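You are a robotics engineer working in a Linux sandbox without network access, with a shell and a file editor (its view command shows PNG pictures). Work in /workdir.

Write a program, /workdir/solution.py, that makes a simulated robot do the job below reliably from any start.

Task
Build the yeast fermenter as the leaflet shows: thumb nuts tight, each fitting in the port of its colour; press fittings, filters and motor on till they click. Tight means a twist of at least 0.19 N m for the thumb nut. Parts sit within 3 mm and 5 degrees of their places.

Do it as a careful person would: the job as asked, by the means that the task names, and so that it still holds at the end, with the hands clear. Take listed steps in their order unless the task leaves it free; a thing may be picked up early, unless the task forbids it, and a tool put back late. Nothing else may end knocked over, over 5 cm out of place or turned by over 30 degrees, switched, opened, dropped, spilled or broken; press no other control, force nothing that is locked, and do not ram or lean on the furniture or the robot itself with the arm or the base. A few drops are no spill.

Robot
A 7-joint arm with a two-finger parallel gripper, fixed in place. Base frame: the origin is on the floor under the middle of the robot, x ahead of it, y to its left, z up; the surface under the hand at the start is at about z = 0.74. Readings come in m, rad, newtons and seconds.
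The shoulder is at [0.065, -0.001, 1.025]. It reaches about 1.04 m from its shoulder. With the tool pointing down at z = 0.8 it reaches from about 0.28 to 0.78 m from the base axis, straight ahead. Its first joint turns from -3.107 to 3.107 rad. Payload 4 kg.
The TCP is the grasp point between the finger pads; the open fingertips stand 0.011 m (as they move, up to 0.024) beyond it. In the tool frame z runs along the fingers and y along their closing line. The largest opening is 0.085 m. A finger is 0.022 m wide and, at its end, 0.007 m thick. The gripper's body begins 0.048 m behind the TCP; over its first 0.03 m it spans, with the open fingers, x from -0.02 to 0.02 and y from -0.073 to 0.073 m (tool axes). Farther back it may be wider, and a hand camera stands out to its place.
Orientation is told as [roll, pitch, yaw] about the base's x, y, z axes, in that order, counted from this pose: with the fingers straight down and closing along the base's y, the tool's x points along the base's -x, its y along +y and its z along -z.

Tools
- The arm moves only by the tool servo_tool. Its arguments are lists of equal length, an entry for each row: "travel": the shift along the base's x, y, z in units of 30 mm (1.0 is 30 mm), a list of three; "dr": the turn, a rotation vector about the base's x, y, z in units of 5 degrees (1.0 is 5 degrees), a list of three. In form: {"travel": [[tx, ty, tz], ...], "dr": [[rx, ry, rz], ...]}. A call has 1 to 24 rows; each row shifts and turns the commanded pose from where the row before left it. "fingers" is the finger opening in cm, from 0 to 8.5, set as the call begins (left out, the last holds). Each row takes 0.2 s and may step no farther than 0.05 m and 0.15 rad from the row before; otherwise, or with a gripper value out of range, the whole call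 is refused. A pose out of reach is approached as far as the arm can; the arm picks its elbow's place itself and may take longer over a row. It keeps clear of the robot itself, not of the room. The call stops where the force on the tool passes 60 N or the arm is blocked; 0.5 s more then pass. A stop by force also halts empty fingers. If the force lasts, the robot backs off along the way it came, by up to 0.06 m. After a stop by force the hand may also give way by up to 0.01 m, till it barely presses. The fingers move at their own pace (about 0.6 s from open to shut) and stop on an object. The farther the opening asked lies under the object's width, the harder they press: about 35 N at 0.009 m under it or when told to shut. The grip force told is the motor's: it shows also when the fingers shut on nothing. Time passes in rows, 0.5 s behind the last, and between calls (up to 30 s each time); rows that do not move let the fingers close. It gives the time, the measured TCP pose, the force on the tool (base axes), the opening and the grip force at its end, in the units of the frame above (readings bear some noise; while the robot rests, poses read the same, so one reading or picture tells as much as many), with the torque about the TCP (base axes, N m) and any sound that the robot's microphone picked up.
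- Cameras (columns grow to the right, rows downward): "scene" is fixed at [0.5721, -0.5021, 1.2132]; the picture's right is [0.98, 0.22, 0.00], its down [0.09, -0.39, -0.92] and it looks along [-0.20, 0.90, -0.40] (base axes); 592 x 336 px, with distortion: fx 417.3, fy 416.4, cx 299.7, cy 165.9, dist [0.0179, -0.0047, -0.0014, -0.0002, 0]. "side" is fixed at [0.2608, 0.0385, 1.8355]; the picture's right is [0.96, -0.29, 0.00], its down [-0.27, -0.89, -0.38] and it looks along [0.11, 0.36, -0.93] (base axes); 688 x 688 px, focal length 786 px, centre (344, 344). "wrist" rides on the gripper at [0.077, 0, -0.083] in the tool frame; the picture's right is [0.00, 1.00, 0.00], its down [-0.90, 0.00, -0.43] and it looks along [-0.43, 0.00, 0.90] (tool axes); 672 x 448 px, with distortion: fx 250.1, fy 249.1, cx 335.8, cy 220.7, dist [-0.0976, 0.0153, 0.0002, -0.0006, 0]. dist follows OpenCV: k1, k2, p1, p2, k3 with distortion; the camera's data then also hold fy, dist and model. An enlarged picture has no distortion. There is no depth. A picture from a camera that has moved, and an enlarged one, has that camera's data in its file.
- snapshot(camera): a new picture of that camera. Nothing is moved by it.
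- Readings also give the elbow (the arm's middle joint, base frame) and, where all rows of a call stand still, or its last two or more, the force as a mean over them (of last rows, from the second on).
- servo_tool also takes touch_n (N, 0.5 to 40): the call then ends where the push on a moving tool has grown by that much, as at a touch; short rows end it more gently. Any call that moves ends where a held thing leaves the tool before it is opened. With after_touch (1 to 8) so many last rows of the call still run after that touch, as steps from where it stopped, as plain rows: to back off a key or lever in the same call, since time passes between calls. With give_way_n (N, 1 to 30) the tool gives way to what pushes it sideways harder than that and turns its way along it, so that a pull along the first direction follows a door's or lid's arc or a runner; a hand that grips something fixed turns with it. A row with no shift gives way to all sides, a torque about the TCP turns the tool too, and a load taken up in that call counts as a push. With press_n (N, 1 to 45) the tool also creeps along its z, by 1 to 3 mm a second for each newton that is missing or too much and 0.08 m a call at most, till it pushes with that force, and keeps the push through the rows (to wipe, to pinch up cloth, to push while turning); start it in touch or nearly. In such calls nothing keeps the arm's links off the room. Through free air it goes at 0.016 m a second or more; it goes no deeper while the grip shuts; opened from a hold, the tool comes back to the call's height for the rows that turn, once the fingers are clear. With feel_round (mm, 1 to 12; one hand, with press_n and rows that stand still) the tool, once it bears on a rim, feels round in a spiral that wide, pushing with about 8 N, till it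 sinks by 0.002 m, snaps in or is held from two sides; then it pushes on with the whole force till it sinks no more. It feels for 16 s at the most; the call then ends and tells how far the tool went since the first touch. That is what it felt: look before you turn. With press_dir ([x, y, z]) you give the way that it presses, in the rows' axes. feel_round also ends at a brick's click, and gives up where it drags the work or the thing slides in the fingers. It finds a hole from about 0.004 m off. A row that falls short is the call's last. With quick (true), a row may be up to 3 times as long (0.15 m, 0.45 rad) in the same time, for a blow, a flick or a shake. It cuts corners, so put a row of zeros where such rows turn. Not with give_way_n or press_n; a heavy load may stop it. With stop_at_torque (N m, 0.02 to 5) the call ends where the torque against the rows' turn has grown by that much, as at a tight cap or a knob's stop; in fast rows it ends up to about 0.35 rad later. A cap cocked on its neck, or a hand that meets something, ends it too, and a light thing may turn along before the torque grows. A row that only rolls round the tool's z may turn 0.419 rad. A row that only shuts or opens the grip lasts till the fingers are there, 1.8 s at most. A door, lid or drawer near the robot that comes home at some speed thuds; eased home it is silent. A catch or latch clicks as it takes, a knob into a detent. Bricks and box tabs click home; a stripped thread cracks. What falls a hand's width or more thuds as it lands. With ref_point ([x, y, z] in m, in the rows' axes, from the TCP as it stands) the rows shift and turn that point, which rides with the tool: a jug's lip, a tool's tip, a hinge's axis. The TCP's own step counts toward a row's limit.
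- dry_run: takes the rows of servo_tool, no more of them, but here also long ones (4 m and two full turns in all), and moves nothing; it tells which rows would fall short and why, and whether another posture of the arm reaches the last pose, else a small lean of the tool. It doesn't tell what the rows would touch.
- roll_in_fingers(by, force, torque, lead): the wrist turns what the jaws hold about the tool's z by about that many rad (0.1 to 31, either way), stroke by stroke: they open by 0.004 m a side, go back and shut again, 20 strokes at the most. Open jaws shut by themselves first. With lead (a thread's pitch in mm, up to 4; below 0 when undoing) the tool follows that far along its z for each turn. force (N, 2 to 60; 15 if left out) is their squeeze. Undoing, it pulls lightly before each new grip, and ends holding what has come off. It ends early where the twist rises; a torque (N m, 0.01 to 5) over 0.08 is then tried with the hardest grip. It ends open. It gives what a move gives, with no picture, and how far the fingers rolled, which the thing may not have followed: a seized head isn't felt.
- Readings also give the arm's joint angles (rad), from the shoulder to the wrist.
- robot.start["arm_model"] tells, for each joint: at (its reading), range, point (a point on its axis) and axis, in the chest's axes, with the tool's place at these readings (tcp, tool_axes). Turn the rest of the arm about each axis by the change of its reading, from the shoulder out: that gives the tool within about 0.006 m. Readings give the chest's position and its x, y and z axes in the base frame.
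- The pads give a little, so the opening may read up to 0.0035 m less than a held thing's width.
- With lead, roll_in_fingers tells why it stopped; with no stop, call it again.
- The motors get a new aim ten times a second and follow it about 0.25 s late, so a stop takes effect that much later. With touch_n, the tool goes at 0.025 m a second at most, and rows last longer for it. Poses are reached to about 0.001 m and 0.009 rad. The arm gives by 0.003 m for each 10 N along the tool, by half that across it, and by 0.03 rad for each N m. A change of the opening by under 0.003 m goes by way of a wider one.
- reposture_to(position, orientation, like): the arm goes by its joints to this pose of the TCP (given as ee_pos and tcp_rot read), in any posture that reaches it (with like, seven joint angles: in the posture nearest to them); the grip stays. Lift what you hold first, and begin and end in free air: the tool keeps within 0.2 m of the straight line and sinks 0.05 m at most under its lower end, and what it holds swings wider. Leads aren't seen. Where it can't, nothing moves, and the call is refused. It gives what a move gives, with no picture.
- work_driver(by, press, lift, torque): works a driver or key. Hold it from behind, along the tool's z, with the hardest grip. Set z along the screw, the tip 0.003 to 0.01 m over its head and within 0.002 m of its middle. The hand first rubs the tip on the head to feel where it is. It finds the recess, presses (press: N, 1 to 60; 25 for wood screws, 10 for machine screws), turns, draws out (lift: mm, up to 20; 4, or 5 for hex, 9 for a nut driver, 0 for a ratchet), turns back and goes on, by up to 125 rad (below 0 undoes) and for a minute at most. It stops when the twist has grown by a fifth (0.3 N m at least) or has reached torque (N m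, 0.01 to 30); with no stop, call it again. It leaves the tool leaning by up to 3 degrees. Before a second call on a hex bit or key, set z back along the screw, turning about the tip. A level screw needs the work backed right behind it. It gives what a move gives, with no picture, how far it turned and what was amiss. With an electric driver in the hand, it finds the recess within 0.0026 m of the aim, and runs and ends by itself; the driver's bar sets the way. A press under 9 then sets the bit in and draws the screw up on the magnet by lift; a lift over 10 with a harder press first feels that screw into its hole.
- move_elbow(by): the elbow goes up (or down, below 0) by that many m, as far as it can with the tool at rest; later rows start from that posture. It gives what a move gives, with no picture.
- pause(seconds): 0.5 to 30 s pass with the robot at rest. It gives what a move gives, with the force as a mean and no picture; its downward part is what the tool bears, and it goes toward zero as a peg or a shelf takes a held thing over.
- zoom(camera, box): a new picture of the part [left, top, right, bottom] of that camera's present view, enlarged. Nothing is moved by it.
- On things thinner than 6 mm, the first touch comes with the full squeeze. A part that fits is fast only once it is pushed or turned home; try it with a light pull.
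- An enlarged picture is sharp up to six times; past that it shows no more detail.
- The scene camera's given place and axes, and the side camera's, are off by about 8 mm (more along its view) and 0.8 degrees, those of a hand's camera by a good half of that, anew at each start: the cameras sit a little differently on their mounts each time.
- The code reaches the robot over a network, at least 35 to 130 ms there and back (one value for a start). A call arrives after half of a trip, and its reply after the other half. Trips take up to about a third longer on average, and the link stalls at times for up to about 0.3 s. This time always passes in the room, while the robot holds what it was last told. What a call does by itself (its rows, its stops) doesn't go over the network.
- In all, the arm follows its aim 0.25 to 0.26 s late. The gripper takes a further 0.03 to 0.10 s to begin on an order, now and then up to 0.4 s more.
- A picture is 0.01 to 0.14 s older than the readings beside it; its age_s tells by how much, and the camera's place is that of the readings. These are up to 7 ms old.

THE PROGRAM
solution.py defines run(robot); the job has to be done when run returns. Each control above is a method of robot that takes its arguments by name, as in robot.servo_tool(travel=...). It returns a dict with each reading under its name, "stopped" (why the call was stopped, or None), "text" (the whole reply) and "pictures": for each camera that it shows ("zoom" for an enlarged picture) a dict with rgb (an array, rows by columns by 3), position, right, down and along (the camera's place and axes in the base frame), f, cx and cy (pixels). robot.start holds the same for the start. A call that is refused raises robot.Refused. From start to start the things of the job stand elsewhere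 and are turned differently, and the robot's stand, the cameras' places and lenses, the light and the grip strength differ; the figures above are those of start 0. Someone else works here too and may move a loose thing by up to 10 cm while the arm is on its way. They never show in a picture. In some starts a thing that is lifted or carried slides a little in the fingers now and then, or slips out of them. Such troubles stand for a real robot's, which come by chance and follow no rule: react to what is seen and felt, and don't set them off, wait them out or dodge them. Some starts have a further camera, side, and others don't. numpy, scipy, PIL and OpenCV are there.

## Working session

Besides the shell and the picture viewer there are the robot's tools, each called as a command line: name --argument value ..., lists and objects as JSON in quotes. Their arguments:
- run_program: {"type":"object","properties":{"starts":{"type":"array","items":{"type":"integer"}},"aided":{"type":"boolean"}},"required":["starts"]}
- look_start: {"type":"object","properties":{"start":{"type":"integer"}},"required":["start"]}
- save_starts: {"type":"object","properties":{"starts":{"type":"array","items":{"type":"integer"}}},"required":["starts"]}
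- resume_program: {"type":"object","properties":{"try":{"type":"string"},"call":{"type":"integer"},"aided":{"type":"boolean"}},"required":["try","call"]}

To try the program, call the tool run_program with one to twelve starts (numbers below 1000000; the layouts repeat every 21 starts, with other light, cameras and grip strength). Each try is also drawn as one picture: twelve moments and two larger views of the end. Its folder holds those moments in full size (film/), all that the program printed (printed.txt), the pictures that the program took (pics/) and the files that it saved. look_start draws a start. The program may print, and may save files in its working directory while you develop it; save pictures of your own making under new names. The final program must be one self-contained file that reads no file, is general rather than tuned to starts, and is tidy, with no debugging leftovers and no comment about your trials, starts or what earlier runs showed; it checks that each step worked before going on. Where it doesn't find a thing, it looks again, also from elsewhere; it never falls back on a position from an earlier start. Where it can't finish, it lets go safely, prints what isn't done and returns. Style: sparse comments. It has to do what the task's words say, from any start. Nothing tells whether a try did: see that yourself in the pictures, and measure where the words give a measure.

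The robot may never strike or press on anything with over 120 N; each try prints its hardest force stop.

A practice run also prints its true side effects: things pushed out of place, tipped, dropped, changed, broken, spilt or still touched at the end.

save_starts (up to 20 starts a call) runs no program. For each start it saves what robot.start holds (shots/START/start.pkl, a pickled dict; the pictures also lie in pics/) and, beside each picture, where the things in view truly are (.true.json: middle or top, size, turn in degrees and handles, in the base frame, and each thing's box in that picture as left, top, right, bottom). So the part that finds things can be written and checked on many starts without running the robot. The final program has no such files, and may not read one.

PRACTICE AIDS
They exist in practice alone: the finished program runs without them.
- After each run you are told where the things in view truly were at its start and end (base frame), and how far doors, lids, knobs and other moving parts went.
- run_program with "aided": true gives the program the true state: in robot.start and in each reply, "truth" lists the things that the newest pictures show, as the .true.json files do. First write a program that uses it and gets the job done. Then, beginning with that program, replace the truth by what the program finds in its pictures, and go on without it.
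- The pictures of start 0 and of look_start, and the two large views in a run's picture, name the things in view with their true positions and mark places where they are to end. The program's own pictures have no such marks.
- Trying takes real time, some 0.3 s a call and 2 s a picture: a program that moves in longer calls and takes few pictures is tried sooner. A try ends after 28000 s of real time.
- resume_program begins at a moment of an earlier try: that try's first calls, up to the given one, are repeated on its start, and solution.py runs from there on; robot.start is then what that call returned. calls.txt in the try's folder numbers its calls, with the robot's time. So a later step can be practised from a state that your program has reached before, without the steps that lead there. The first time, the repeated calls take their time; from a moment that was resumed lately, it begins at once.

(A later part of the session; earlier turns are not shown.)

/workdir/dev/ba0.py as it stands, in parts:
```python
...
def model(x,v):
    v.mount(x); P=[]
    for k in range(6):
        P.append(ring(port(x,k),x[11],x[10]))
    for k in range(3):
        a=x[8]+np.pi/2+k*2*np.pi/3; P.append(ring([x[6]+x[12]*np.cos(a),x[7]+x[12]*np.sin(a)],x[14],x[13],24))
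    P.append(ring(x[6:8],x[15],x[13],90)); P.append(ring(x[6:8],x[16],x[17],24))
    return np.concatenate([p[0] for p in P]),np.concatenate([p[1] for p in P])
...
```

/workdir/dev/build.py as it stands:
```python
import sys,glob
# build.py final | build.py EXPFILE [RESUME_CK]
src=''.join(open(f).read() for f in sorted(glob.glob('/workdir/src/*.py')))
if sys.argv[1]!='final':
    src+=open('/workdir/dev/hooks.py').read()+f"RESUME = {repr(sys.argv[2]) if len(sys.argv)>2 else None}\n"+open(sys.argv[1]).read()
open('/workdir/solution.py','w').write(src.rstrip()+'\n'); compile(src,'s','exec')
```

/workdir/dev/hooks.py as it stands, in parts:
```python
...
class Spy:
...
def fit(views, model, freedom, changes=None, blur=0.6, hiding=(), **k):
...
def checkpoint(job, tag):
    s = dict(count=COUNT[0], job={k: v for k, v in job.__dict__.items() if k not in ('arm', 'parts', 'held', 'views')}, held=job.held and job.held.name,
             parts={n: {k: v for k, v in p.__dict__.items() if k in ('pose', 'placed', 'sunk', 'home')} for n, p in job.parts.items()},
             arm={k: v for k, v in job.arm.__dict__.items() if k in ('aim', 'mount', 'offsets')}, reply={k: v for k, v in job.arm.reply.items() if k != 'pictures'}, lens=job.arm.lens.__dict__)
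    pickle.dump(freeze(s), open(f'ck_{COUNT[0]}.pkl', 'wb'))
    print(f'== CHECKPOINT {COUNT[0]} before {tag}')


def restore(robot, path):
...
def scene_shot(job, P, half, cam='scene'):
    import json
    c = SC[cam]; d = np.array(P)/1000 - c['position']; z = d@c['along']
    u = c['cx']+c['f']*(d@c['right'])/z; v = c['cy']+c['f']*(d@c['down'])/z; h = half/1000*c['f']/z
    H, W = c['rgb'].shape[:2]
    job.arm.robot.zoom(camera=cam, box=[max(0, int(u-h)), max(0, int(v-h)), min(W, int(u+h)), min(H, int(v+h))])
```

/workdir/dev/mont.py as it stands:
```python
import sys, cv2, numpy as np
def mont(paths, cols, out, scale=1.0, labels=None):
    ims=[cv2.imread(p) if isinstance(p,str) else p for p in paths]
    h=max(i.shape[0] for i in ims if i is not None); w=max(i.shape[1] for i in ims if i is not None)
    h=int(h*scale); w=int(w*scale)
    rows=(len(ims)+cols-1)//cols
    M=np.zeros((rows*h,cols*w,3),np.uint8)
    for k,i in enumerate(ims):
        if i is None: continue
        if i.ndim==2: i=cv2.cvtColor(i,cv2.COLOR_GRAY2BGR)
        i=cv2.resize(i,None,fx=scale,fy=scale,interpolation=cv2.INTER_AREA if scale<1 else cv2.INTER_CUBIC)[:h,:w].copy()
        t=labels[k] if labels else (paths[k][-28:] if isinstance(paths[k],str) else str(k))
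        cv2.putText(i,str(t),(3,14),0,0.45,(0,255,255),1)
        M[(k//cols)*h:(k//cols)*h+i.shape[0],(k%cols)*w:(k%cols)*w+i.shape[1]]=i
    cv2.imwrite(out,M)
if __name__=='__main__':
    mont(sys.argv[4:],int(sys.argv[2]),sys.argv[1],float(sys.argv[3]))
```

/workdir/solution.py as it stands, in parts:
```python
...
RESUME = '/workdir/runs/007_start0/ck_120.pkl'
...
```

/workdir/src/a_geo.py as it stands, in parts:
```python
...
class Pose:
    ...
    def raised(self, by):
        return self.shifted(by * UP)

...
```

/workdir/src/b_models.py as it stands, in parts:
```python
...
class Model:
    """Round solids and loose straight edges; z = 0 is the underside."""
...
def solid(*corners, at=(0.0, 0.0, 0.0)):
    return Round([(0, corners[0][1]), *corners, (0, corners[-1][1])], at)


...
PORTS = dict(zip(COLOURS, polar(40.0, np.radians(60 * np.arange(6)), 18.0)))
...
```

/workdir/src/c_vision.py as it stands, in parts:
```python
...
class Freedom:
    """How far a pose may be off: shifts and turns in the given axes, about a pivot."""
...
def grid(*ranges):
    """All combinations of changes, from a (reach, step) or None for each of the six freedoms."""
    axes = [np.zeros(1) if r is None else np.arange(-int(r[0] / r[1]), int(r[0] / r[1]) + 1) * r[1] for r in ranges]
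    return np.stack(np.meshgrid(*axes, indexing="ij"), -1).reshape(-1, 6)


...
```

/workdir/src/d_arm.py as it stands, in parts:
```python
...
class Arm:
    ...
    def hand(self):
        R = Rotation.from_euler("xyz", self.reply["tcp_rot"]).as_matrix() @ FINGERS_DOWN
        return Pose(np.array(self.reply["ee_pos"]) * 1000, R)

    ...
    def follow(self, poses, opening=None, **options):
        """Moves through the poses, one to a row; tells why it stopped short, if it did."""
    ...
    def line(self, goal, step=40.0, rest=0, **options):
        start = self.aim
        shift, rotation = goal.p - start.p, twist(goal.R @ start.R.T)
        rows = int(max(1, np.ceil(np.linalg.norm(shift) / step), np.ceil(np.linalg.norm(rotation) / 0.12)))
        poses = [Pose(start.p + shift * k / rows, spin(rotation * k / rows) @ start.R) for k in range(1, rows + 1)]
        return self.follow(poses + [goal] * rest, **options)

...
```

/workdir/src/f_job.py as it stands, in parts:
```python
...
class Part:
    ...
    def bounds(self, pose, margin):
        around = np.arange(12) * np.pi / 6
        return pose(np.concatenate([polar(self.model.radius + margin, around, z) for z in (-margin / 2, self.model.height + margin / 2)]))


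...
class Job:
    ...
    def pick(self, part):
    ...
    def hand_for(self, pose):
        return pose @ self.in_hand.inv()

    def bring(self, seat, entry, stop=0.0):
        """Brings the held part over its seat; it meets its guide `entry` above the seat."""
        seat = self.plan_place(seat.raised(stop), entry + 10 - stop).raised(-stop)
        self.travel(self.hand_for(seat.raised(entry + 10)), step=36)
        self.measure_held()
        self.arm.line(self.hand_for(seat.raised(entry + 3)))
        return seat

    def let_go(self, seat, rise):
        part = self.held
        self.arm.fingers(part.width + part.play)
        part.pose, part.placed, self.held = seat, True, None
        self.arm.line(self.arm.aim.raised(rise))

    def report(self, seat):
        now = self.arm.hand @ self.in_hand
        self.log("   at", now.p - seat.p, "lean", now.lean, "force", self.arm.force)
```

```bash
cd /workdir; cut -c1-200 runs/009_start0/printed.txt | sed -e "s/'press_n': /P/; s/'stop_at_torque'/S/; s/'fingers'/f/; s/servo//" | sed -n '9,52p;100,165p'
```

```text
held nut 1 0.6727678775787354 [-0.399  0.07  -0.362] [ 0.     0.002 -0.   ]
  #129 t=168/26 1 {} p=[399.8, 485.7, 933.7] F=[0.0, -0.1, -0.3] T=[0.02, -0.02, -0.01] w=25.0/35 j3,7=0.5,0.0  
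  #130 t=170/30 1 {'touch_n': 4} p=[400.5, 485.1, 926.8] F=[1.5, 0.5, 0.7] T=[0.11, 0.05, -0.02] w=24.4/35 j3,7=0.5,0.0 stopped in row 1: the force on the tool changed by as much a 
   at [-0.5   -0.564  5.62 ] lean 0.0027044461234662174 force [1.5 0.5 0.7]
  #131 t=174/54 8 {P3.0, S: 0.12} p=[401.0, 486.0, 926.4] F=[3.9, 1.1, 1.8] T=[0.01, 0.05, 0.0] w=24.4/35 j3,7=1.0,-2.6  
   at [-0.053  0.304  5.219] lean 0.010308494811183337 force [3.9 1.1 1.8]
  #132 t=181/64 16 {f: 3.4} p=[399.8, 485.8, 925.9] F=[0.4, -0.2, 0.4] T=[0.01, 0.04, 0.02] w=34.5/0 j3,7=-1.2,1.8  
  #133 t=182/68 1 {f: 2.1} p=[399.7, 485.3, 925.2] F=[-0.22, -0.9, 0.17] T=[-0.05, -0.01, 0.05] w=25.0/11 j3,7=-1.2,1.8  
  #134 t=190/97 12 {P3.0, S: 0.12} p=[401.5, 484.5, 923.9] F=[1.8, -2.8, 2.1] T=[-0.06, -0.01, 0.0] w=25.0/10 j3,7=-0.2,-2.3  
   at [ 0.406 -1.322  2.719] lean 0.005422675014357865 force [ 1.8 -2.8  2.1]
  #135 t=196/105 15 {f: 3.4} p=[399.6, 485.9, 923.0] F=[-0.2, 0.5, 0.1] T=[0.01, -0.01, 0.02] w=34.3/0 j3,7=-1.3,2.3  
  #136 t=197/107 1 {f: 2.1} p=[401.0, 485.3, 923.0] F=[0.38, -0.87, 0.5] T=[-0.02, -0.04, 0.01] w=25.4/12 j3,7=-1.3,2.3  
  #137 t=205/131 13 {P3.0, S: 0.12} p=[400.9, 485.7, 921.9] F=[3.0, -2.3, 2.7] T=[0.0, 0.0, -0.01] w=25.4/12 j3,7=-0.1,-2.3  
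   at [-0.125 -0.159  0.719] lean 0.004540113481765193 force [ 3.  -2.3  2.7]
  #138 t=211/136 15 {f: 3.4} p=[400.1, 486.3, 920.9] F=[0.0, -0.3, 0.3] T=[0.02, -0.02, 0.0] w=33.8/0 j3,7=-1.2,2.3  
  #139 t=212/138 1 {f: 2.1} p=[400.6, 485.3, 921.3] F=[0.67, -1.27, 0.24] T=[-0.08, -0.03, 0.03] w=25.3/12 j3,7=-1.2,2.3  
  #140 t=221/161 13 {P3.0, S: 0.12} p=[401.2, 485.3, 920.0] F=[2.4, -2.0, 2.5] T=[-0.06, 0.03, 0.0] w=24.6/11 j3,7=-0.0,-2.3  
   at [ 0.094 -0.582 -1.181] lean 0.0033097301539370015 force [ 2.4 -2.   2.5]
  #141 t=227/169 15 {f: 3.4} p=[400.5, 486.1, 919.0] F=[-0.5, 0.7, -0.4] T=[-0.08, -0.02, 0.0] w=33.8/0 j3,7=-1.3,2.2  
  #142 t=228/172 1 {f: 2.1} p=[401.0, 485.9, 919.0] F=[0.76, -1.09, 0.43] T=[-0.04, -0.06, 0.03] w=26.0/12 j3,7=-1.3,2.2  
  #143 t=236/205 13 {P3.0, S: 0.12} p=[400.8, 486.0, 917.4] F=[2.5, -1.0, 3.6] T=[-0.07, -0.01, 0.0] w=25.2/12 j3,7=-0.2,-2.3  
   at [-0.172  0.159 -3.781] lean 0.00608699201382344 force [ 2.5 -1.   3.6]
  #144 t=243/239 15 {f: 3.4} p=[401.3, 485.5, 916.2] F=[-0.9, 0.2, 0.0] T=[-0.01, 0.01, -0.01] w=34.4/0 j3,7=-1.3,2.3  
  #145 t=244/243 1 {f: 2.1} p=[401.1, 485.4, 915.8] F=[0.4, 0.03, 0.31] T=[-0.02, -0.03, 0.04] w=25.2/12 j3,7=-1.3,2.3  
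  #146 t=245/252 13 {P3.0, S: 0.12} p=[402.6, 486.4, 916.7] F=[1.6, 1.5, 2.7] T=[-0.03, -0.07, -0.05] w=24.3/7 j3,7=-1.3,2.0 stopped in row 2: the torque grew by the amou
   at [ 1.72   0.685 -4.48 ] lean 0.014308331548909729 force [1.6 1.5 2.7]
  #147 t=247/264 4 {f: 3.4} p=[402.1, 486.1, 916.2] F=[-0.8, -0.1, 0.7] T=[-0.02, 0.01, 0.02] w=34.3/0 j3,7=-1.5,2.7  
  #148 t=248/270 1 {f: 2.1} p=[401.5, 486.5, 917.0] F=[-1.55, 0.41, 1.99] T=[0.05, 0.03, 0.0] w=24.0/7 j3,7=-1.5,2.7  
  #149 t=251/292 5 {P3.0, S: 0.12} p=[402.3, 484.6, 916.9] F=[0.1, -2.7, 2.5] T=[-0.04, 0.07, 0.0] w=24.0/6 j3,7=-1.2,1.0  
   at [ 1.372 -1.137 -4.28 ] lean 0.0101841295043021 force [ 0.1 -2.7  2.5]
  #150 t=255/308 7 {f: 3.4} p=[402.3, 485.9, 915.9] F=[0.2, -0.1, 0.6] T=[0.03, -0.01, 0.03] w=34.1/0 j3,7=-1.4,2.7  
  #151 t=256/311 1 {f: 4.15} p=[402.3, 485.8, 915.8] F=[0.04, -0.23, 0.25] T=[-0.02, 0.0, -0.01] w=41.4/0 j3,7=-1.4,2.7  
  #152 t=257/314 2 {} p=[401.6, 485.8, 966.1] F=[-0.6, -1.1, -0.1] T=[0.0, -0.02, 0.01] w=41.4/0 j3,7=-1.4,2.8  
after nut 1 0.6000803112983704 [0.269 0.515 0.315]
== CHECKPOINT 154 before nut 2
  #155 t=263/323 24 {f: 4.15} p=[218.1, 371.2, 807.4] F=[-0.1, -0.7, -0.6] T=[0.01, 0.0, 0.01] w=41.4/0 j3,7=-0.8,-0.4  
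  #156 t=264/324 1 {f: 4.15} p=[218.2, 371.4, 807.7] F=[-0.1, -0.13, 0.13] T=[0.01, -0.02, 0.0] w=41.4/0 j3,7=-0.8,-0.4  
seen nut 2 0.7372556924819946 [218.728 370.308 740.187] [0.728 0.308 0.187] roll 0.4035863039980008 tilt 0.0
  #158 t=265/327 1 {} p=[217.9, 371.6, 783.0] F=[-0.1, 0.3, 1.0] T=[0.07, 0.0, -0.02] w=41.4/0 j3,7=-0.8,-0.4  
  #159 t=266/328 1 {'touch_n': 8} p=[218.4, 372.0, 766.4] F=[-0.5, 0.4, 0.5] T=[-0.02, 0.02, 0.01] w=41.1/0 j3,7=-0.8,-0.4  
  #160 t=267/330 1 {f: 0.0} p=[218.4, 372.0, 766.4] F=[-0.23, -0.08, -0.12] T=[-0.01, 0.0, 0.02] w=26.0/35 j3,7=-0.8,-0.4  
  #161 t=268/331 1 {} p=[218.1, 372.6, 787.0] F=[0.4, 0.1, -0.3] T=[-0.02, -0.01, 0.0] w=26.0/35 j3,7=-0.8,-0.4  
  #162 t=272/339 13 {} p=[275.6, 461.0, 937.5] F=[-0.7, -0.4, -0.2] T=[-0.04, -0.01, 0.0] w=26.0/35 j3,7=-0.8,-0.8  
held nut 2 0.670839250087738 [ 1.144  0.02  -1.075] [-0.     0.016 -0.   ]
  #199 t=411/1108 4 {P3.0, S: 0.12} p=[274.5, 457.9, 916.5] F=[0.7, 0.0, 0.8] T=[-0.01, -0.02, 0.0] w=23.8/10 j3,7=-1.1,0.8 stopped in row 4: the torque grew by the amoun
   at [ 0.373  0.165 -2.141] lean 0.025244834552890685 force [0.7 0.  0.8]
  #200 t=414/1116 7 {f: 3.4} p=[274.1, 458.6, 916.6] F=[0.7, -0.7, 0.5] T=[-0.04, 0.01, -0.02] w=34.4/0 j3,7=-1.6,2.6  
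  #201 t=415/1119 1 {f: 4.15} p=[274.7, 457.9, 916.8] F=[-1.02, -0.44, 0.36] T=[-0.04, -0.01, -0.05] w=40.9/0 j3,7=-1.6,2.6  
  #202 t=416/1123 2 {} p=[274.7, 457.0, 966.6] F=[-0.1, 0.0, -0.5] T=[-0.01, 0.03, -0.01] w=40.9/0 j3,7=-1.6,2.6  
after nut 2 0.5925951600074768 [-0.304  0.08   0.076]
== CHECKPOINT 204 before nut 3
  #205 t=422/1131 24 {f: 4.15} p=[51.5, 402.2, 874.5] F=[-0.9, -0.2, -0.1] T=[0.0, 0.0, -0.03] w=40.9/0 j3,7=-0.9,-0.6  
  #206 t=423/1132 3 {f: 4.15} p=[51.6, 402.1, 810.1] F=[0.2, -0.7, 0.2] T=[0.02, 0.01, -0.02] w=40.9/0 j3,7=-0.8,-0.7  
seen nut 3 0.715247631072998 [ 52.814 400.708 740.161] [ 0.814 -0.292  0.161] roll -0.01994747855390777 tilt 0.0
  #208 t=424/1135 1 {} p=[53.2, 401.8, 784.0] F=[0.7, 0.6, -0.3] T=[0.02, 0.01, 0.01] w=40.9/0 j3,7=-0.7,-0.8  
  #209 t=425/1136 1 {'touch_n': 8} p=[53.2, 400.7, 768.1] F=[-0.5, -0.5, 0.3] T=[-0.02, 0.01, -0.02] w=40.9/0 j3,7=-0.7,-0.8  
  #210 t=427/1138 1 {f: 0.0} p=[53.0, 401.9, 768.3] F=[0.16, 0.05, -0.05] T=[-0.01, 0.0, 0.01] w=25.9/35 j3,7=-0.7,-0.8  
  #211 t=428/1139 1 {} p=[53.8, 401.4, 787.7] F=[0.9, -0.2, 0.0] T=[-0.01, 0.06, 0.03] w=25.9/34 j3,7=-0.7,-0.8  
  #212 t=432/1147 17 {} p=[374.3, 360.7, 939.9] F=[-0.4, 0.4, 0.0] T=[-0.02, -0.01, 0.01] w=25.9/35 j3,7=-0.8,-0.4  
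held nut 3 0.7900433540344238 [ 0.731 -0.001 -1.312] [0.   0.01 0.  ]
  #214 t=433/1150 1 {} p=[374.1, 360.1, 931.8] F=[-0.5, 0.1, -0.2] T=[0.0, -0.03, 0.0] w=25.9/35 j3,7=-0.7,-0.4  
  #215 t=434/1156 1 {'touch_n': 4} p=[373.7, 359.9, 926.5] F=[0.1, -0.8, 0.2] T=[0.03, -0.01, -0.05] w=25.9/34 j3,7=-0.7,-0.4 stopped in row 1: the force on the tool changed by as much a 
   at [-0.34   0.391  6.182] lean 0.005611676687522912 force [ 0.1 -0.8  0.2]
  #216 t=438/1181 6 {P3.0, S: 0.12} p=[373.2, 358.3, 925.9] F=[-0.9, -3.4, 1.5] T=[-0.03, -0.05, 0.03] w=25.9/35 j3,7=-0.1,-2.5  
   at [-0.594 -0.663  5.571] lean 0.031547757899511863 force [-0.9 -3.4  1.5]
  #217 t=444/1191 16 {f: 3.4} p=[374.8, 359.2, 924.7] F=[0.1, 0.0, -0.5] T=[0.02, 0.02, -0.03] w=34.2/0 j3,7=-1.5,2.0  
  #218 t=445/1196 1 {f: 2.1} p=[374.2, 359.9, 925.5] F=[-0.2, 0.3, 0.09] T=[-0.01, 0.01, -0.03] w=24.4/10 j3,7=-1.5,2.0  
  #219 t=453/1242 12 {P3.0, S: 0.12} p=[372.8, 360.0, 923.0] F=[-2.1, 0.6, 1.9] T=[0.01, 0.0, -0.05] w=24.0/9 j3,7=-0.3,-2.1  
   at [-1.361  1.221  2.68 ] lean 0.0245954212675063 force [-2.1  0.6  1.9]
  #220 t=459/1251 15 {f: 3.4} p=[374.2, 359.5, 921.6] F=[0.1, 0.0, -0.4] T=[0.0, 0.02, -0.04] w=34.5/0 j3,7=-1.5,2.1  
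  #221 t=460/1254 1 {f: 2.1} p=[374.0, 359.6, 922.3] F=[-0.34, 0.21, -0.1] T=[0.0, 0.01, 0.0] w=25.1/13 j3,7=-1.5,2.1  
  #222 t=468/1301 13 {P3.0, S: 0.12} p=[372.9, 359.4, 919.9] F=[-1.9, -1.5, 1.1] T=[0.03, 0.01, 0.03] w=23.8/10 j3,7=-0.2,-2.1  
   at [-1.081  0.507 -0.425] lean 0.024673654223153114 force [-1.9 -1.5  1.1]
  #223 t=473/1310 15 {f: 3.4} p=[374.1, 359.3, 919.0] F=[-0.9, 0.6, -1.2] T=[-0.01, -0.03, 0.01] w=34.4/0 j3,7=-1.6,2.1  
  #224 t=475/1317 1 {f: 2.1} p=[373.9, 359.5, 918.9] F=[0.02, 0.19, 0.27] T=[-0.02, 0.0, -0.01] w=25.3/11 j3,7=-1.6,2.1  
  #225 t=480/1348 13 {P3.0, S: 0.12} p=[372.7, 358.5, 917.5] F=[-0.3, -0.4, 0.7] T=[0.07, 0.05, -0.06] w=23.3/7 j3,7=-0.9,-0.2 stopped in row 8: the torque grew by the am
   at [-1.475 -1.231 -2.809] lean 0.01860593564564157 force [-0.3 -0.4  0.7]
  #226 t=484/1358 10 {f: 3.4} p=[372.9, 358.6, 917.0] F=[-0.3, -0.3, -0.5] T=[0.0, -0.03, 0.0] w=34.8/0 j3,7=-1.6,2.4  
  #227 t=485/1364 1 {f: 2.1} p=[372.8, 358.6, 917.5] F=[0.16, -0.06, 0.19] T=[0.01, 0.01, 0.02] w=24.7/10 j3,7=-1.6,2.4  
  #228 t=486/1374 14 {P3.0, S: 0.12} p=[372.8, 358.8, 917.6] F=[0.5, -0.1, 0.3] T=[0.1, -0.06, -0.04] w=24.3/9 j3,7=-1.5,2.1 stopped in row 2: the torque grew by the amou
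   at [-0.929 -0.101 -2.73 ] lean 0.036874191717994005 force [ 0.5 -0.1  0.3]
  #229 t=488/1380 4 {f: 3.4} p=[372.5, 358.9, 917.3] F=[-0.6, 1.0, 0.7] T=[-0.04, 0.02, -0.01] w=33.4/0 j3,7=-1.7,2.7  
  #230 t=489/1385 1 {f: 2.1} p=[372.9, 358.7, 917.4] F=[0.26, 0.06, 0.18] T=[-0.03, 0.0, -0.01] w=25.2/12 j3,7=-1.7,2.7  
  #231 t=490/1397 14 {P3.0, S: 0.12} p=[372.9, 358.8, 917.4] F=[0.9, 0.2, 0.1] T=[0.08, -0.03, -0.07] w=25.2/12 j3,7=-1.6,2.3 stopped in row 2: the torque grew by the amo
   at [-0.939 -0.002 -2.928] lean 0.037354686387799554 force [0.9 0.2 0.1]
  #232 t=492/1403 4 {f: 3.4} p=[372.8, 359.3, 917.1] F=[0.0, 0.0, 0.3] T=[-0.01, 0.0, 0.0] w=33.8/0 j3,7=-1.7,2.8  
  #233 t=493/1407 1 {f: 2.1} p=[373.1, 359.2, 917.5] F=[0.67, -0.12, 0.18] T=[0.01, -0.05, 0.0] w=26.1/13 j3,7=-1.7,2.8  
  #234 t=495/1419 14 {P3.0, S: 0.12} p=[373.2, 359.0, 917.5] F=[-0.2, -0.7, 0.2] T=[0.08, -0.03, 0.05] w=25.4/13 j3,7=-1.6,2.2 stopped in row 2: the torque grew by the am
   at [-0.626  0.311 -2.827] lean 0.036499892210810916 force [-0.2 -0.7  0.2]
  #235 t=497/1423 4 {f: 3.4} p=[373.2, 359.3, 917.6] F=[0.0, 0.1, -0.7] T=[-0.03, -0.02, -0.01] w=33.9/0 j3,7=-1.7,2.7  
== CHECKPOINT 235 before tighten
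  #236 t=498/1428 1 {f: 0.0} p=[373.2, 359.4, 917.3] F=[-0.14, 0.09, -0.06] T=[0.05, 0.08, -0.02] w=25.2/35 j3,7=-1.7,2.7  
  #237 t=499/1436 2 {P2.0, S: 0.25} p=[373.4, 359.3, 917.2] F=[0.1, 0.3, 2.5] T=[0.08, 0.04, 0.08] w=25.2/35 j3,7=-1.6,2.4  
  #238 t=500/1447 2 {P2.0, S: 0.25} p=[373.4, 359.1, 917.2] F=[1.2, -0.6, 3.1] T=[0.19, -0.01, 0.19] w=25.0/34 j3,7=-1.5,2.0  
  #239 t=501/1456 2 {P2.0, S: 0.25} p=[372.9, 358.9, 917.5] F=[-0.5, 0.7, 2.9] T=[-0.01, -0.17, 0.12] w=24.6/35 j3,7=-1.5,1.7  
  #240 t=502/1466 2 {P2.0, S: 0.25} p=[373.0, 359.0, 917.5] F=[-1.7, -1.1, 0.8] T=[0.19, 0.06, 0.11] w=24.5/34 j3,7=-1.4,1.3  
  #241 t=504/1476 2 {P2.0, S: 0.25} p=[373.0, 359.2, 917.5] F=[-1.0, -1.8, 2.6] T=[0.58, -0.08, 0.09] w=24.5/35 j3,7=-1.3,1.0  
  #242 t=505/1486 2 {P2.0, S: 0.25} p=[373.0, 359.3, 917.5] F=[-1.4, -2.9, 2.8] T=[0.56, -0.19, 0.12] w=24.5/35 j3,7=-1.2,0.6  
  #243 t=506/1494 2 {P2.0, S: 0.25} p=[373.3, 359.4, 917.4] F=[-1.2, -1.1, 3.7] T=[0.28, -0.26, 0.04] w=24.2/35 j3,7=-1.1,0.3  
  #244 t=507/1502 2 {P2.0, S: 0.25} p=[373.5, 359.4, 917.2] F=[-0.7, -1.5, 3.0] T=[-0.03, -0.42, 0.04] w=24.2/34 j3,7=-1.0,-0.0  
  #245 t=508/1510 2 {P2.0, S: 0.25} p=[373.7, 359.3, 917.1] F=[-0.4, -0.7, 2.4] T=[-0.05, -0.35, 0.07] w=24.2/35 j3,7=-0.9,-0.4  
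  #246 t=510/1521 2 {P2.0, S: 0.25} p=[373.8, 359.1, 917.1] F=[0.2, -0.4, 2.8] T=[-0.09, -0.17, 0.01] w=23.9/35 j3,7=-0.7,-0.7  
  #247 t=511/1531 2 {P2.0, S: 0.25} p=[373.9, 358.9, 917.1] F=[-0.6, -2.5, 1.9] T=[-0.07, -0.21, 0.08] w=23.9/35 j3,7=-0.6,-1.0  
  #248 t=512/1541 2 {P2.0, S: 0.25} p=[373.7, 358.4, 917.4] F=[-0.1, -4.1, 2.8] T=[0.03, -0.01, 0.09] w=23.9/35 j3,7=-0.5,-1.4  
  #249 t=513/1551 2 {P2.0, S: 0.25} p=[373.6, 358.2, 917.4] F=[0.3, -3.5, -0.3] T=[0.27, -0.14, 0.07] w=23.9/35 j3,7=-0.4,-1.7  
  #250 t=514/1560 2 {P2.0, S: 0.25} p=[373.4, 358.0, 917.4] F=[-1.3, -3.4, 1.3] T=[0.31, -0.42, 0.04] w=23.9/35 j3,7=-0.3,-2.0  
  #251 t=520/1577 15 {f: 3.4} p=[373.9, 358.5, 917.1] F=[1.0, -0.2, 0.3] T=[0.02, 0.01, 0.02] w=33.9/0 j3,7=-1.5,2.1  
  #252 t=521/1582 1 {f: 0.0} p=[373.3, 358.4, 917.0] F=[-0.31, -0.01, 0.04] T=[-0.25, -0.25, -0.02] w=25.1/35 j3,7=-1.5,2.0  
  #253 t=523/1592 2 {P2.0, S: 0.25} p=[373.3, 358.4, 917.4] F=[-0.2, -2.1, 3.1] T=[-0.42, -0.17, 0.16] w=24.6/35 j3,7=-1.5,1.7  
  #254 t=524/1603 2 {P2.0, S: 0.25} p=[373.4, 358.3, 917.7] F=[1.0, -2.0, 3.9] T=[-0.4, -0.05, 0.09] w=24.0/35 j3,7=-1.4,1.3  
```

```bash
cd /workdir
cat > dev/exp3.py <<'E'
SC = pickle.load(open('/workdir/shots/0/start.pkl', 'rb'))['pictures']
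def run(robot):
    robot = Spy(robot)
    job = restore(robot, RESUME)
    arm, B = job.arm, job.base
    P = job.parts['plate'].pose
    for name in ['yellow', 'green', 'red', 'white', 'orange', 'blue', 'orange filter', 'blue filter', 'motor']:
        part = job.parts[name]
        checkpoint(job, name)
        try:
            job.pick(part)
        except Trouble as e:
            print('TROUBLE', e); arm.line(arm.aim.raised(60)); continue
        if name in PORTS: seat, entry = Pose(P(PORTS[name])).raised(-part.sunk), part.sunk
        elif name == 'motor': seat, entry = P.raised(15.2), 14
        else:
            below = job.parts[name.split()[0]]; seat, entry = below.pose.raised(below.model.height - 10), 10
        part.sunk = 0
        seat = job.bring(seat, entry, 0)
        scene_shot(job, (seat.raised(entry).p + arm.hand.p)/2, 75)
        arm.line(job.hand_for(seat.raised(-3)), touch_n=5)
        job.report(seat)
        for f in (10, 20, 30, 40):
            arm.heard = ''
            arm.follow([arm.aim] * 4, press_n=f, press_dir=[0, 0, -1])
            job.report(seat)
            if 'click' in arm.heard: break
        job.let_go(seat, part.model.height - part.floor + 40)
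        part.sunk = entry if name in PORTS else 0
        view = arm.view(part.bounds(part.pose, 6))
        p, s = fit([view], part.model, Freedom(part.pose, [1, 1, 3, 0, 0, 0]), grid((2,1),(2,1),(4,1),None,None,None), hiding=[(Model(solid((200, -200), (200, 0))), part.pose.raised(part.sunk - 0.5))])
        print('after', name, s, p.p - seat.p)
    scene_shot(job, B.raised(170).p, 90)
    checkpoint(job, 'end')
E
python3 dev/build.py dev/exp3.py /workdir/runs/007_start0/ck_120.pkl
```

```text
(no output)
```

resume_program --try "007_start0" --call 120

```text
start 0: the program ran to its end; ended at 403 s after 164 calls; force stops 0; side effects: none; picture: runs/010_start0/film.png
truly, at the start (base frame, m): stirrer shaft middle [0.497, 0.311, 0.811], turned -17.0 degrees; impeller middle [0.44, 0.197, 0.755], turned -40.0 degrees; impeller middle [0.502, 0.146, 0.755], turned -40.0 degrees; spacer sleeve middle [0.548, 0.108, 0.762], turned -40.0 degrees; glass cylinder middle [0.264, 0.624, 0.8], turned 78.0 degrees; baffle cage middle [0.12, 0.773, 0.79], turned -152.0 degrees; rim gasket middle [-0.019, 0.613, 0.746], turned 8.0 degrees; head plate middle [0.129, 0.486, 0.754], turned -45.0 degrees; thumb nut middle [0.381, 0.279, 0.748], turned 121.0 degrees; thumb nut middle [0.218, 0.37, 0.748], turned -42.0 degrees; thumb nut middle [0.052, 0.401, 0.748], turned -41.0 degrees; acidity probe middle [0.57, 0.494, 0.829], turned -44.0 degrees; oxygen probe middle [0.606, 0.459, 0.829], turned -44.0 degrees; temperature probe middle [0.642, 0.424, 0.829], turned -44.0 degrees; sparger tube middle [0.677, 0.389, 0.829], turned -44.0 degrees; condenser middle [0.549, 0.294, 0.792], turned -17.0 degrees
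truly, at the end (base frame, m): impeller middle [0.346, 0.431, 0.811], turned -44.0 degrees; impeller middle [0.347, 0.431, 0.853], turned 15.0 degrees; spacer sleeve middle [0.347, 0.432, 0.832], turned 43.0 degrees; glass cylinder middle [0.347, 0.431, 0.822], turned 48.0 degrees; baffle cage middle [0.116, 0.695, 0.79], turned -151.0 degrees; rim gasket middle [0.347, 0.43, 0.879], turned -20.0 degrees; head plate middle [0.355, 0.44, 0.899], turned -45.0 degrees; thumb nut middle [0.381, 0.279, 0.748], turned 121.0 degrees; thumb nut middle [0.218, 0.37, 0.748], turned -42.0 degrees; thumb nut middle [0.052, 0.401, 0.748], turned -41.0 degrees; acidity probe middle [0.309, 0.422, 0.871], turned -59.0 degrees; oxygen probe middle [0.386, 0.443, 0.871], turned -104.0 degrees; temperature probe middle [0.358, 0.47, 0.87], turned -15.0 degrees; sparger tube middle [0.319, 0.46, 0.87], turned -30.0 degrees; condenser middle [0.376, 0.404, 0.923], turned -3.0 degrees; port stopper middle [0.337, 0.393, 0.904], turned 44.0 degrees
251 tilt 0.0
  #267 t=379/536 servo1 {} p=[398.2, 103.5, 848.4] F=[0.3, -0.2, -0.3] T=[-0.01, 0.02, 0.0] w=52.1/0 j3,7=0.4,0.2  
  #268 t=382/538 servo1 {'touch_n': 8} p=[396.6, 104.3, 812.0] F=[-0.5, 0.2, 0.5] T=[0.01, -0.02, -0.02] w=52.1/0 j3,7=0.4,0.3  
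  #269 t=383/541 servo1 {'fingers': 0.0} p=[397.1, 104.5, 812.3] F=[0.52, 0.05, 0.33] T=[-0.03, 0.02, -0.02] w=39.8/34 j3,7=0.4,0.3  
  #270 t=384/542 servo1 {} p=[397.1, 104.7, 832.2] F=[0.1, 0.8, -2.4] T=[0.02, 0.05, -0.01] w=39.8/35 j3,7=0.4,0.3  
  #271 t=390/552 servo24 {} p=[347.6, 432.4, 997.8] F=[-0.2, 0.1, -2.8] T=[-0.01, -0.02, -0.01] w=39.0/35 j3,7=0.1,1.1  
  #272 t=391/553 servo1 {} p=[347.6, 432.3, 998.3] F=[-0.21, 0.13, -2.53] T=[0.03, -0.01, -0.01] w=39.0/34 j3,7=0.1,1.1  
held motor 0.6408250331878662 [-1.047  0.107  0.64 ] [-0.002  0.003  0.   ]
  #274 t=392/556 servo1 {} p=[347.7, 433.5, 991.5] F=[-0.7, -0.2, -2.2] T=[0.0, 0.0, 0.0] w=39.0/35 j3,7=0.1,1.1  
  #276 t=394/564 servo1 {'touch_n': 5} p=[346.5, 433.3, 973.7] F=[-1.2, 0.9, -4.1] T=[0.19, -0.06, -0.02] w=39.0/34 j3,7=0.1,1.1 stopped in row 1: the force on the tool changed by as much a ['heard: snap']
   at [0.715 0.488 1.214] lean 0.002140502047044182 force [-1.2  0.9 -4.1]
  #277 t=395/569 servo4 {'press_n': 10, 'press_dir': [0, 0, -1]} p=[346.5, 433.2, 973.7] F=[-1.89, -2.63, 6.91] T=[0.01, 0.13, 0.02] w=39.0/35 j3,7=0.1,1.1  
   at [0.715 0.388 1.214] lean 0.002140502047044182 force [-1.89 -2.63  6.91]
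  #278 t=396/576 servo4 {'press_n': 20, 'press_dir': [0, 0, -1]} p=[346.5, 433.3, 973.7] F=[-3.2, -4.29, 15.55] T=[-0.15, 0.16, -0.03] w=39.0/34 j3,7=0.1,1.1  
   at [0.715 0.488 1.214] lean 0.002140502047044182 force [-3.2  -4.29 15.55]
  #279 t=398/582 servo4 {'press_n': 30, 'press_dir': [0, 0, -1]} p=[346.5, 433.3, 973.7] F=[-4.07, -5.23, 24.94] T=[-0.33, 0.29, 0.01] w=39.0/35 j3,7=0.1,1.1  
   at [0.679 0.551 1.212] lean 0.00314019597987963 force [-4.07 -5.23 24.94]
  #280 t=399/588 servo4 {'press_n': 40, 'press_dir': [0, 0, -1]} p=[346.4, 433.3, 973.5] F=[-5.66, -7.0, 35.28] T=[-0.36, 0.26, -0.04] w=39.0/35 j3,7=0.1,1.1  
   at [0.943 0.926 1.011] lean 0.008632550323412853 force [-5.66 -7.   35.28]
  #281 t=401/594 servo1 {'fingers': 5.2} p=[346.4, 433.3, 973.7] F=[-0.04, -0.21, -0.7] T=[-0.01, 0.02, 0.0] w=52.9/0 j3,7=0.0,1.1  
  #282 t=402/595 servo2 {} p=[346.7, 433.3, 1021.4] F=[-0.3, 0.0, 0.2] T=[0.03, 0.0, 0.0] w=52.9/0 j3,7=0.0,1.1  
after motor 0.7626794576644897 [0.883 0.781 1.98 ]
== CHECKPOINT 284 before end
```

```bash
cd /workdir; grep -vE "press_n': (20|30)" runs/010_start0/printed.txt | awk '/^   at/{c++; if(c>2 && c<5) next} /CHECK/{c=0} {print}' | cut -c1-230 | sed -E "s/'press_n': /P/; s/, 'press_dir': \[0, 0, -1\]//; s/'fingers'/f/; s/servo//; s/stopped in row ([0-9]): the force on the tool changed by as much a/TOUCH/; s/ j3,7=/ j/; s/([0-9]\.[0-9]{3})[0-9]+/\1/g" | grep -E "CHECK|seen|held|TOUCH|heard|  at|after|TROUBLE|f: 0.0" 
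```

```text
== CHECKPOINT 120 before yellow
seen yellow 0.829 [641.978 424.443 762.34 ] [-0.022  0.443  0.34 ] roll -0.106 tilt 0.174
  #125 t=163/11 1 {f: 0.0} p=[640.1, 422.9, 894.9] F=[-0.18, -0.06, -0.19] T=[-0.02, 0.03, 0.02] w=18.2/34 j0.5,0.1  
held yellow 0.669 [ 0.172 -0.237 -0.333] [ 0.003  0.003 -0.   ]
  #131 t=174/37 3 {'touch_n': 5} p=[355.5, 468.4, 936.0] F=[2.9, 2.0, 0.8] T=[0.15, 0.07, -0.05] w=18.2/34 j0.4,0.3 TOUCH ['heard: snap']
   at [-0.404  0.443  0.792] lean 0.000 force [2.9 2.  0.8]
   at [-0.274  0.673  0.797] lean 0.002 force [ 1.38 -0.69  8.03]
   at [1.286 3.081 0.859] lean 0.019 force [-4.06 -8.05 36.86]
after yellow 0.866 [0.523 1.447 2.611]
== CHECKPOINT 138 before green
seen green 0.906 [606.388 459.03  762.175] [0.388 0.03  0.175] roll 0.086 tilt 0.174
  #143 t=191/79 1 {f: 0.0} p=[605.2, 456.7, 894.2] F=[-0.45, 0.09, -0.16] T=[0.01, 0.0, 0.02] w=18.5/35 j0.4,0.3  
held green 0.894 [-0.21  -0.604  0.072] [ 0.004 -0.001  0.   ]
  #149 t=203/109 3 {'touch_n': 5} p=[383.0, 443.3, 935.3] F=[-2.1, -3.3, -1.2] T=[0.06, -0.08, 0.0] w=18.5/35 j0.7,-1.0 TOUCH ['heard: snap']
   at [-0.552  0.798  0.165] lean 0.003 force [-2.1 -3.3 -1.2]
   at [-0.552  0.798  0.165] lean 0.003 force [-3.77 -4.79  8.48]
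   at [ 1.037  1.007 -8.33 ] lean 0.006 force [ -7.83 -10.26  30.98]
  #154 t=210/137 1 {f: 3.0} p=[384.5, 442.8, 927.7] F=[-0.07, -0.28, 0.25] T=[-0.02, 0.0, 0.0] w=30.0/0 j0.7,-1.0  ['heard: pop']
after green 0.937 [1.04  0.563 2.997]
== CHECKPOINT 156 before red
seen red 0.830 [570.542 493.853 762.142] [ 0.542 -0.147  0.142] roll 0.015 tilt 0.174
  #161 t=219/152 1 {f: 0.0} p=[568.8, 492.3, 893.4] F=[-0.07, -0.01, 0.3] T=[0.04, -0.01, 0.01] w=18.3/34 j0.3,0.2  
held red 0.895 [-1.035  0.392 -0.464] [-0.003 -0.008  0.   ]
  #167 t=231/183 3 {'touch_n': 5} p=[306.2, 420.8, 934.5] F=[0.2, 1.3, 0.5] T=[0.05, 0.09, 0.0] w=18.3/34 j0.4,-0.4 TOUCH ['heard: snap']
   at [-0.309  0.598  0.53 ] lean 0.005 force [0.2 1.3 0.5]
   at [-0.409  0.598  0.53 ] lean 0.005 force [-1.5  -1.81  8.39]
   at [ 2.209  2.858 -7.04 ] lean 0.008 force [-4.73 -8.37 32.86]
  #172 t=238/212 1 {f: 3.0} p=[307.7, 421.4, 927.2] F=[-0.16, -0.05, 0.22] T=[-0.03, -0.04, 0.01] w=30.3/0 j0.4,-0.4  ['heard: pop']
after red 0.948 [0.933 1.281 3.141]
== CHECKPOINT 174 before white
seen white 0.825 [601.697 277.473 756.535] [-0.303 -0.527  0.535] roll 0.049 tilt 2.107e-08
  #179 t=248/229 1 {f: 0.0} p=[601.8, 277.1, 799.9] F=[-0.22, -0.27, 0.15] T=[0.01, -0.01, -0.02] w=18.4/35 j0.3,0.3  
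held white 0.847 [ 2.419  0.102 -2.196] [ 0.     0.025 -0.   ]
  #185 t=255/249 1 {'touch_n': 5} p=[338.0, 391.3, 949.2] F=[-0.3, 0.6, 0.2] T=[-0.01, -0.01, 0.01] w=18.4/35 j0.1,0.9 TOUCH 
   at [ 1.137  0.102 20.976] lean 0.003 force [-0.3  0.6  0.2]
   at [-0.078  0.798  9.38 ] lean 0.002 force [-1.33  1.61  0.83]
   at [-0.039  1.622 -1.804] lean 0.009 force [-6.36 -4.56 35.  ]
  #190 t=263/283 1 {f: 3.0} p=[337.7, 392.1, 926.6] F=[-0.02, 0.15, 0.47] T=[0.0, 0.0, 0.0] w=29.8/0 j0.0,0.9  ['heard: pop']
after white 0.916 [0.548 1.325 5.426]
== CHECKPOINT 192 before orange
seen orange 0.868 [549.924 293.789 749.969] [ 0.924 -0.211 -0.031] roll -0.017 tilt 2.107e-08
  #197 t=272/297 1 {f: 0.0} p=[549.4, 294.1, 819.7] F=[0.12, -0.11, 0.0] T=[-0.05, 0.01, -0.01] w=22.0/35 j0.3,0.2  
held orange 0.678 [-0.77   0.123 -0.174] [-0.002 -0.01  -0.   ]
  #203 t=280/315 1 {'touch_n': 5} p=[375.4, 402.9, 950.8] F=[0.1, 0.4, 0.4] T=[-0.15, -0.08, 0.02] w=22.0/35 j0.3,0.0 TOUCH ['heard: snap']
   at [0.048 0.054 0.247] lean 0.003 force [0.1 0.4 0.4]
   at [0.146 0.152 0.147] lean 0.001 force [-1.14 -0.96  7.72]
   at [  2.883   2.991 -13.242] lean 0.014 force [-4.03 -4.35 28.43]
after orange 0.883 [ 0.879 -0.223  0.102]
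== CHECKPOINT 210 before blue
seen blue 0.932 [677.864 389.213 752.204] [0.864 0.213 0.204] roll -0.039 tilt 0.314
  #215 t=296/355 1 {f: 0.0} p=[674.9, 387.6, 893.6] F=[-0.35, -0.11, -0.09] T=[0.0, 0.01, 0.04] w=18.2/34 j0.3,0.1  
held blue 0.689 [ 0.197  0.25  -1.007] [-0.001 -0.001 -0.   ]
  #221 t=310/377 3 {'touch_n': 5} p=[316.9, 457.7, 934.8] F=[0.5, 1.8, 1.2] T=[0.0, -0.02, -0.02] w=18.2/35 j0.3,-0.3 TOUCH ['heard: snap']
   at [0.949 0.784 1.429] lean 0.001 force [0.5 1.8 1.2]
   at [0.949 0.884 1.429] lean 0.001 force [-1.1  -2.56  8.21]
   at [2.368 3.041 1.022] lean 0.020 force [ -6.83 -12.27  37.35]
after blue 0.934 [1.146 1.057 2.167]
== CHECKPOINT 228 before orange filter
seen orange filter 0.891 [625.19   44.28  748.254] [ 0.19  -0.72   0.254] roll -0.079 tilt 0.0
  #233 t=329/421 1 {f: 0.0} p=[624.5, 44.9, 784.8] F=[0.23, 0.03, 0.09] T=[-0.02, 0.0, -0.01] w=29.6/34 j0.4,0.2  
held orange filter 0.869 [-1.35   0.14  -0.231] [-0.001 -0.01   0.   ]
  #239 t=337/437 1 {'touch_n': 5} p=[374.4, 403.4, 991.6] F=[1.5, 0.2, 1.1] T=[-0.08, 0.04, -0.03] w=29.6/34 j0.3,-0.0  ['heard: snap']
   at [-0.915  0.076 -0.019] lean 0.000 force [1.5 0.2 1.1]
   at [-0.938  0.104 -0.02 ] lean 0.003 force [ 1.56 -0.61  8.29]
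   at [ 0.451  1.19  -6.217] lean 0.022 force [-2.39 -5.76 33.42]
after orange filter 0.909 [-0.01   0.546  0.102]
== CHECKPOINT 246 before blue filter
seen blue filter 0.915 [581.951  79.278 748.218] [-1.049 -0.722  0.218] roll 0.110 tilt 0.0
  #251 t=355/479 1 {f: 0.0} p=[582.3, 79.0, 782.1] F=[-0.2, -0.04, -0.05] T=[0.01, 0.03, 0.0] w=29.3/35 j0.4,0.4  
held blue filter 0.871 [0.038 0.054 0.341] [ 0.001 -0.006  0.   ]
  #257 t=364/499 1 {'touch_n': 5} p=[318.6, 459.8, 971.3] F=[1.2, 0.1, 1.1] T=[0.09, -0.01, 0.07] w=29.3/35 j0.2,0.1 TOUCH ['heard: snap']
   at [0.078 0.171 0.077] lean 0.005 force [1.2 0.1 1.1]
   at [0.223 0.181 0.076] lean 0.005 force [-2.7  -0.54  8.83]
   at [ 1.206  1.69  -4.319] lean 0.017 force [-5.91 -6.11 34.24]
after blue filter 0.937 [0.921 0.663 0.743]
== CHECKPOINT 264 before motor
seen motor 0.750 [396.319 104.361 740.652] [ 0.319 -0.639  0.652] roll -0.041 tilt 0.0
  #269 t=383/541 1 {f: 0.0} p=[397.1, 104.5, 812.3] F=[0.52, 0.05, 0.33] T=[-0.03, 0.02, -0.02] w=39.8/34 j0.4,0.3  
held motor 0.640 [-1.047  0.107  0.64 ] [-0.002  0.003  0.   ]
  #276 t=394/564 1 {'touch_n': 5} p=[346.5, 433.3, 973.7] F=[-1.2, 0.9, -4.1] T=[0.19, -0.06, -0.02] w=39.0/34 j0.1,1.1 TOUCH ['heard: snap']
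   at [0.715 0.488 1.214] lean 0.002 force [-1.2  0.9 -4.1]
   at [0.715 0.388 1.214] lean 0.002 force [-1.89 -2.63  6.91]
   at [0.943 0.926 1.011] lean 0.008 force [-5.66 -7.   35.28]
after motor 0.762 [0.883 0.781 1.98 ]
== CHECKPOINT 284 before end
```

```bash
cd /workdir; sed -n '/CHECKPOINT 174/,/CHECKPOINT 192/p' runs/010_start0/printed.txt | cut -c1-200; sed -n '/#149 /,/CHECKPOINT 156/p' runs/010_start0/printed.txt | cut -c1-200; python3 dev/mont.py /tmp/m.png 4 0.55 $(ls runs/010_start0/fit_*.jpg | sed -n '2p;5p;10,12p;13,15p;17p;20p;25,26p')
```

```text
== CHECKPOINT 174 before white
  #175 t=244/221 servo13 {'fingers': 3.0} p=[601.5, 278.4, 846.8] F=[0.5, -0.4, 0.4] T=[0.0, 0.02, 0.0] w=30.3/0 j3,7=0.4,0.3  
seen white 0.8251760601997375 [601.697 277.473 756.535] [-0.303 -0.527  0.535] roll 0.04967252712525294 tilt 2.107342433887993e-08
  #177 t=245/224 servo1 {} p=[601.7, 277.2, 821.0] F=[-0.6, -0.2, 0.5] T=[0.0, -0.01, 0.02] w=30.3/0 j3,7=0.4,0.3  
  #178 t=246/227 servo1 {'touch_n': 8} p=[601.8, 277.0, 799.5] F=[0.1, 0.8, -0.1] T=[-0.01, 0.02, -0.01] w=30.3/0 j3,7=0.3,0.3  
  #179 t=248/229 servo1 {'fingers': 0.0} p=[601.8, 277.1, 799.9] F=[-0.22, -0.27, 0.15] T=[0.01, -0.01, -0.02] w=18.4/35 j3,7=0.3,0.3  
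  #180 t=248/231 servo2 {} p=[602.2, 277.2, 829.8] F=[-0.7, -0.1, 0.7] T=[0.01, -0.01, 0.02] w=18.4/35 j3,7=0.4,0.3  
  #181 t=253/239 servo18 {} p=[337.5, 392.8, 958.2] F=[0.0, 0.3, -0.9] T=[0.02, 0.03, -0.01] w=18.4/35 j3,7=0.1,0.9  
held white 0.8472003936767578 [ 2.419  0.102 -2.196] [ 0.     0.025 -0.   ]
  #183 t=254/243 servo1 {} p=[337.5, 390.9, 950.3] F=[-0.4, -0.8, 3.0] T=[-0.01, 0.04, -0.03] w=18.4/35 j3,7=0.1,0.9  
  #185 t=255/249 servo1 {'touch_n': 5} p=[338.0, 391.3, 949.2] F=[-0.3, 0.6, 0.2] T=[-0.01, -0.01, 0.01] w=18.4/35 j3,7=0.1,0.9 stopped in row 1: the force on the tool changed by as much a 
   at [ 1.137  0.102 20.976] lean 0.003007836235000726 force [-0.3  0.6  0.2]
  #186 t=257/254 servo4 {'press_n': 10, 'press_dir': [0, 0, -1]} p=[336.9, 391.9, 937.6] F=[-1.33, 1.61, 0.83] T=[0.04, 0.07, -0.03] w=18.4/35 j3,7=0.1,0.9  
   at [-0.078  0.798  9.38 ] lean 0.002184549765862483 force [-1.33  1.61  0.83]
  #187 t=258/260 servo4 {'press_n': 20, 'press_dir': [0, 0, -1]} p=[336.8, 392.2, 930.5] F=[-2.78, -0.07, 10.81] T=[0.0, 0.18, -0.01] w=18.4/35 j3,7=0.0,0.9  ['heard: snap']
   at [-0.085  1.381  2.29 ] lean 0.006266275638498222 force [-2.78 -0.07 10.81]
  #188 t=259/266 servo4 {'press_n': 30, 'press_dir': [0, 0, -1]} p=[336.8, 392.2, 930.4] F=[-4.86, -3.67, 28.07] T=[-0.06, 0.16, 0.0] w=18.4/35 j3,7=0.0,0.9  
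   at [0.012 1.493 2.195] lean 0.00933474987393542 force [-4.86 -3.67 28.07]
  #189 t=261/274 servo4 {'press_n': 40, 'press_dir': [0, 0, -1]} p=[336.8, 392.3, 926.4] F=[-6.36, -4.56, 35.0] T=[-0.21, 0.34, -0.02] w=18.4/35 j3,7=0.0,0.9  
   at [-0.039  1.622 -1.804] lean 0.009772813702086098 force [-6.36 -4.56 35.  ]
  #190 t=263/283 servo1 {'fingers': 3.0} p=[337.7, 392.1, 926.6] F=[-0.02, 0.15, 0.47] T=[0.0, 0.0, 0.0] w=29.8/0 j3,7=0.0,0.9  ['heard: pop']
  #191 t=264/284 servo2 {} p=[337.5, 389.8, 960.3] F=[0.7, 0.0, -0.3] T=[0.04, -0.02, 0.02] w=29.8/0 j3,7=0.0,0.9  
after white 0.9161911010742188 [0.548 1.325 5.426]
== CHECKPOINT 192 before orange
  #149 t=203/109 servo3 {'touch_n': 5} p=[383.0, 443.3, 935.3] F=[-2.1, -3.3, -1.2] T=[0.06, -0.08, 0.0] w=18.5/35 j3,7=0.7,-1.0 stopped in row 3: the force on the tool changed by as much a ['heard: s
   at [-0.552  0.798  0.165] lean 0.0032183104030383 force [-2.1 -3.3 -1.2]
  #150 t=204/114 servo4 {'press_n': 10, 'press_dir': [0, 0, -1]} p=[383.0, 443.3, 935.3] F=[-3.77, -4.79, 8.48] T=[-0.12, 0.01, -0.04] w=18.5/35 j3,7=0.7,-1.0  
   at [-0.552  0.798  0.165] lean 0.0032183104030383 force [-3.77 -4.79  8.48]
  #151 t=205/119 servo4 {'press_n': 20, 'press_dir': [0, 0, -1]} p=[383.0, 443.3, 935.2] F=[-5.27, -6.42, 17.19] T=[-0.26, 0.12, -0.01] w=18.5/35 j3,7=0.7,-1.0  
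   at [-0.357  1.017  0.066] lean 0.0029107182348676207 force [-5.27 -6.42 17.19]
  #152 t=207/124 servo4 {'press_n': 30, 'press_dir': [0, 0, -1]} p=[383.0, 443.2, 935.2] F=[-7.87, -8.99, 27.15] T=[-0.28, 0.16, -0.01] w=18.5/35 j3,7=0.7,-1.0  
   at [-0.385  1.329  0.065] lean 0.005811566114534629 force [-7.87 -8.99 27.15]
  #153 t=208/130 servo4 {'press_n': 40, 'press_dir': [0, 0, -1]} p=[384.1, 442.7, 926.8] F=[-7.83, -10.26, 30.98] T=[-0.21, 0.12, 0.0] w=18.5/34 j3,7=0.7,-1.0  
   at [ 1.037  1.007 -8.33 ] lean 0.006915799909005797 force [ -7.83 -10.26  30.98]
  #154 t=210/137 servo1 {'fingers': 3.0} p=[384.5, 442.8, 927.7] F=[-0.07, -0.28, 0.25] T=[-0.02, 0.0, 0.0] w=30.0/0 j3,7=0.7,-1.0  ['heard: pop']
  #155 t=211/138 servo2 {} p=[383.9, 444.1, 977.0] F=[-0.5, 0.4, -0.9] T=[0.0, -0.01, -0.03] w=30.0/0 j3,7=0.7,-1.0  
after green 0.9377336502075195 [1.04  0.563 2.997]
== CHECKPOINT 156 before red
```

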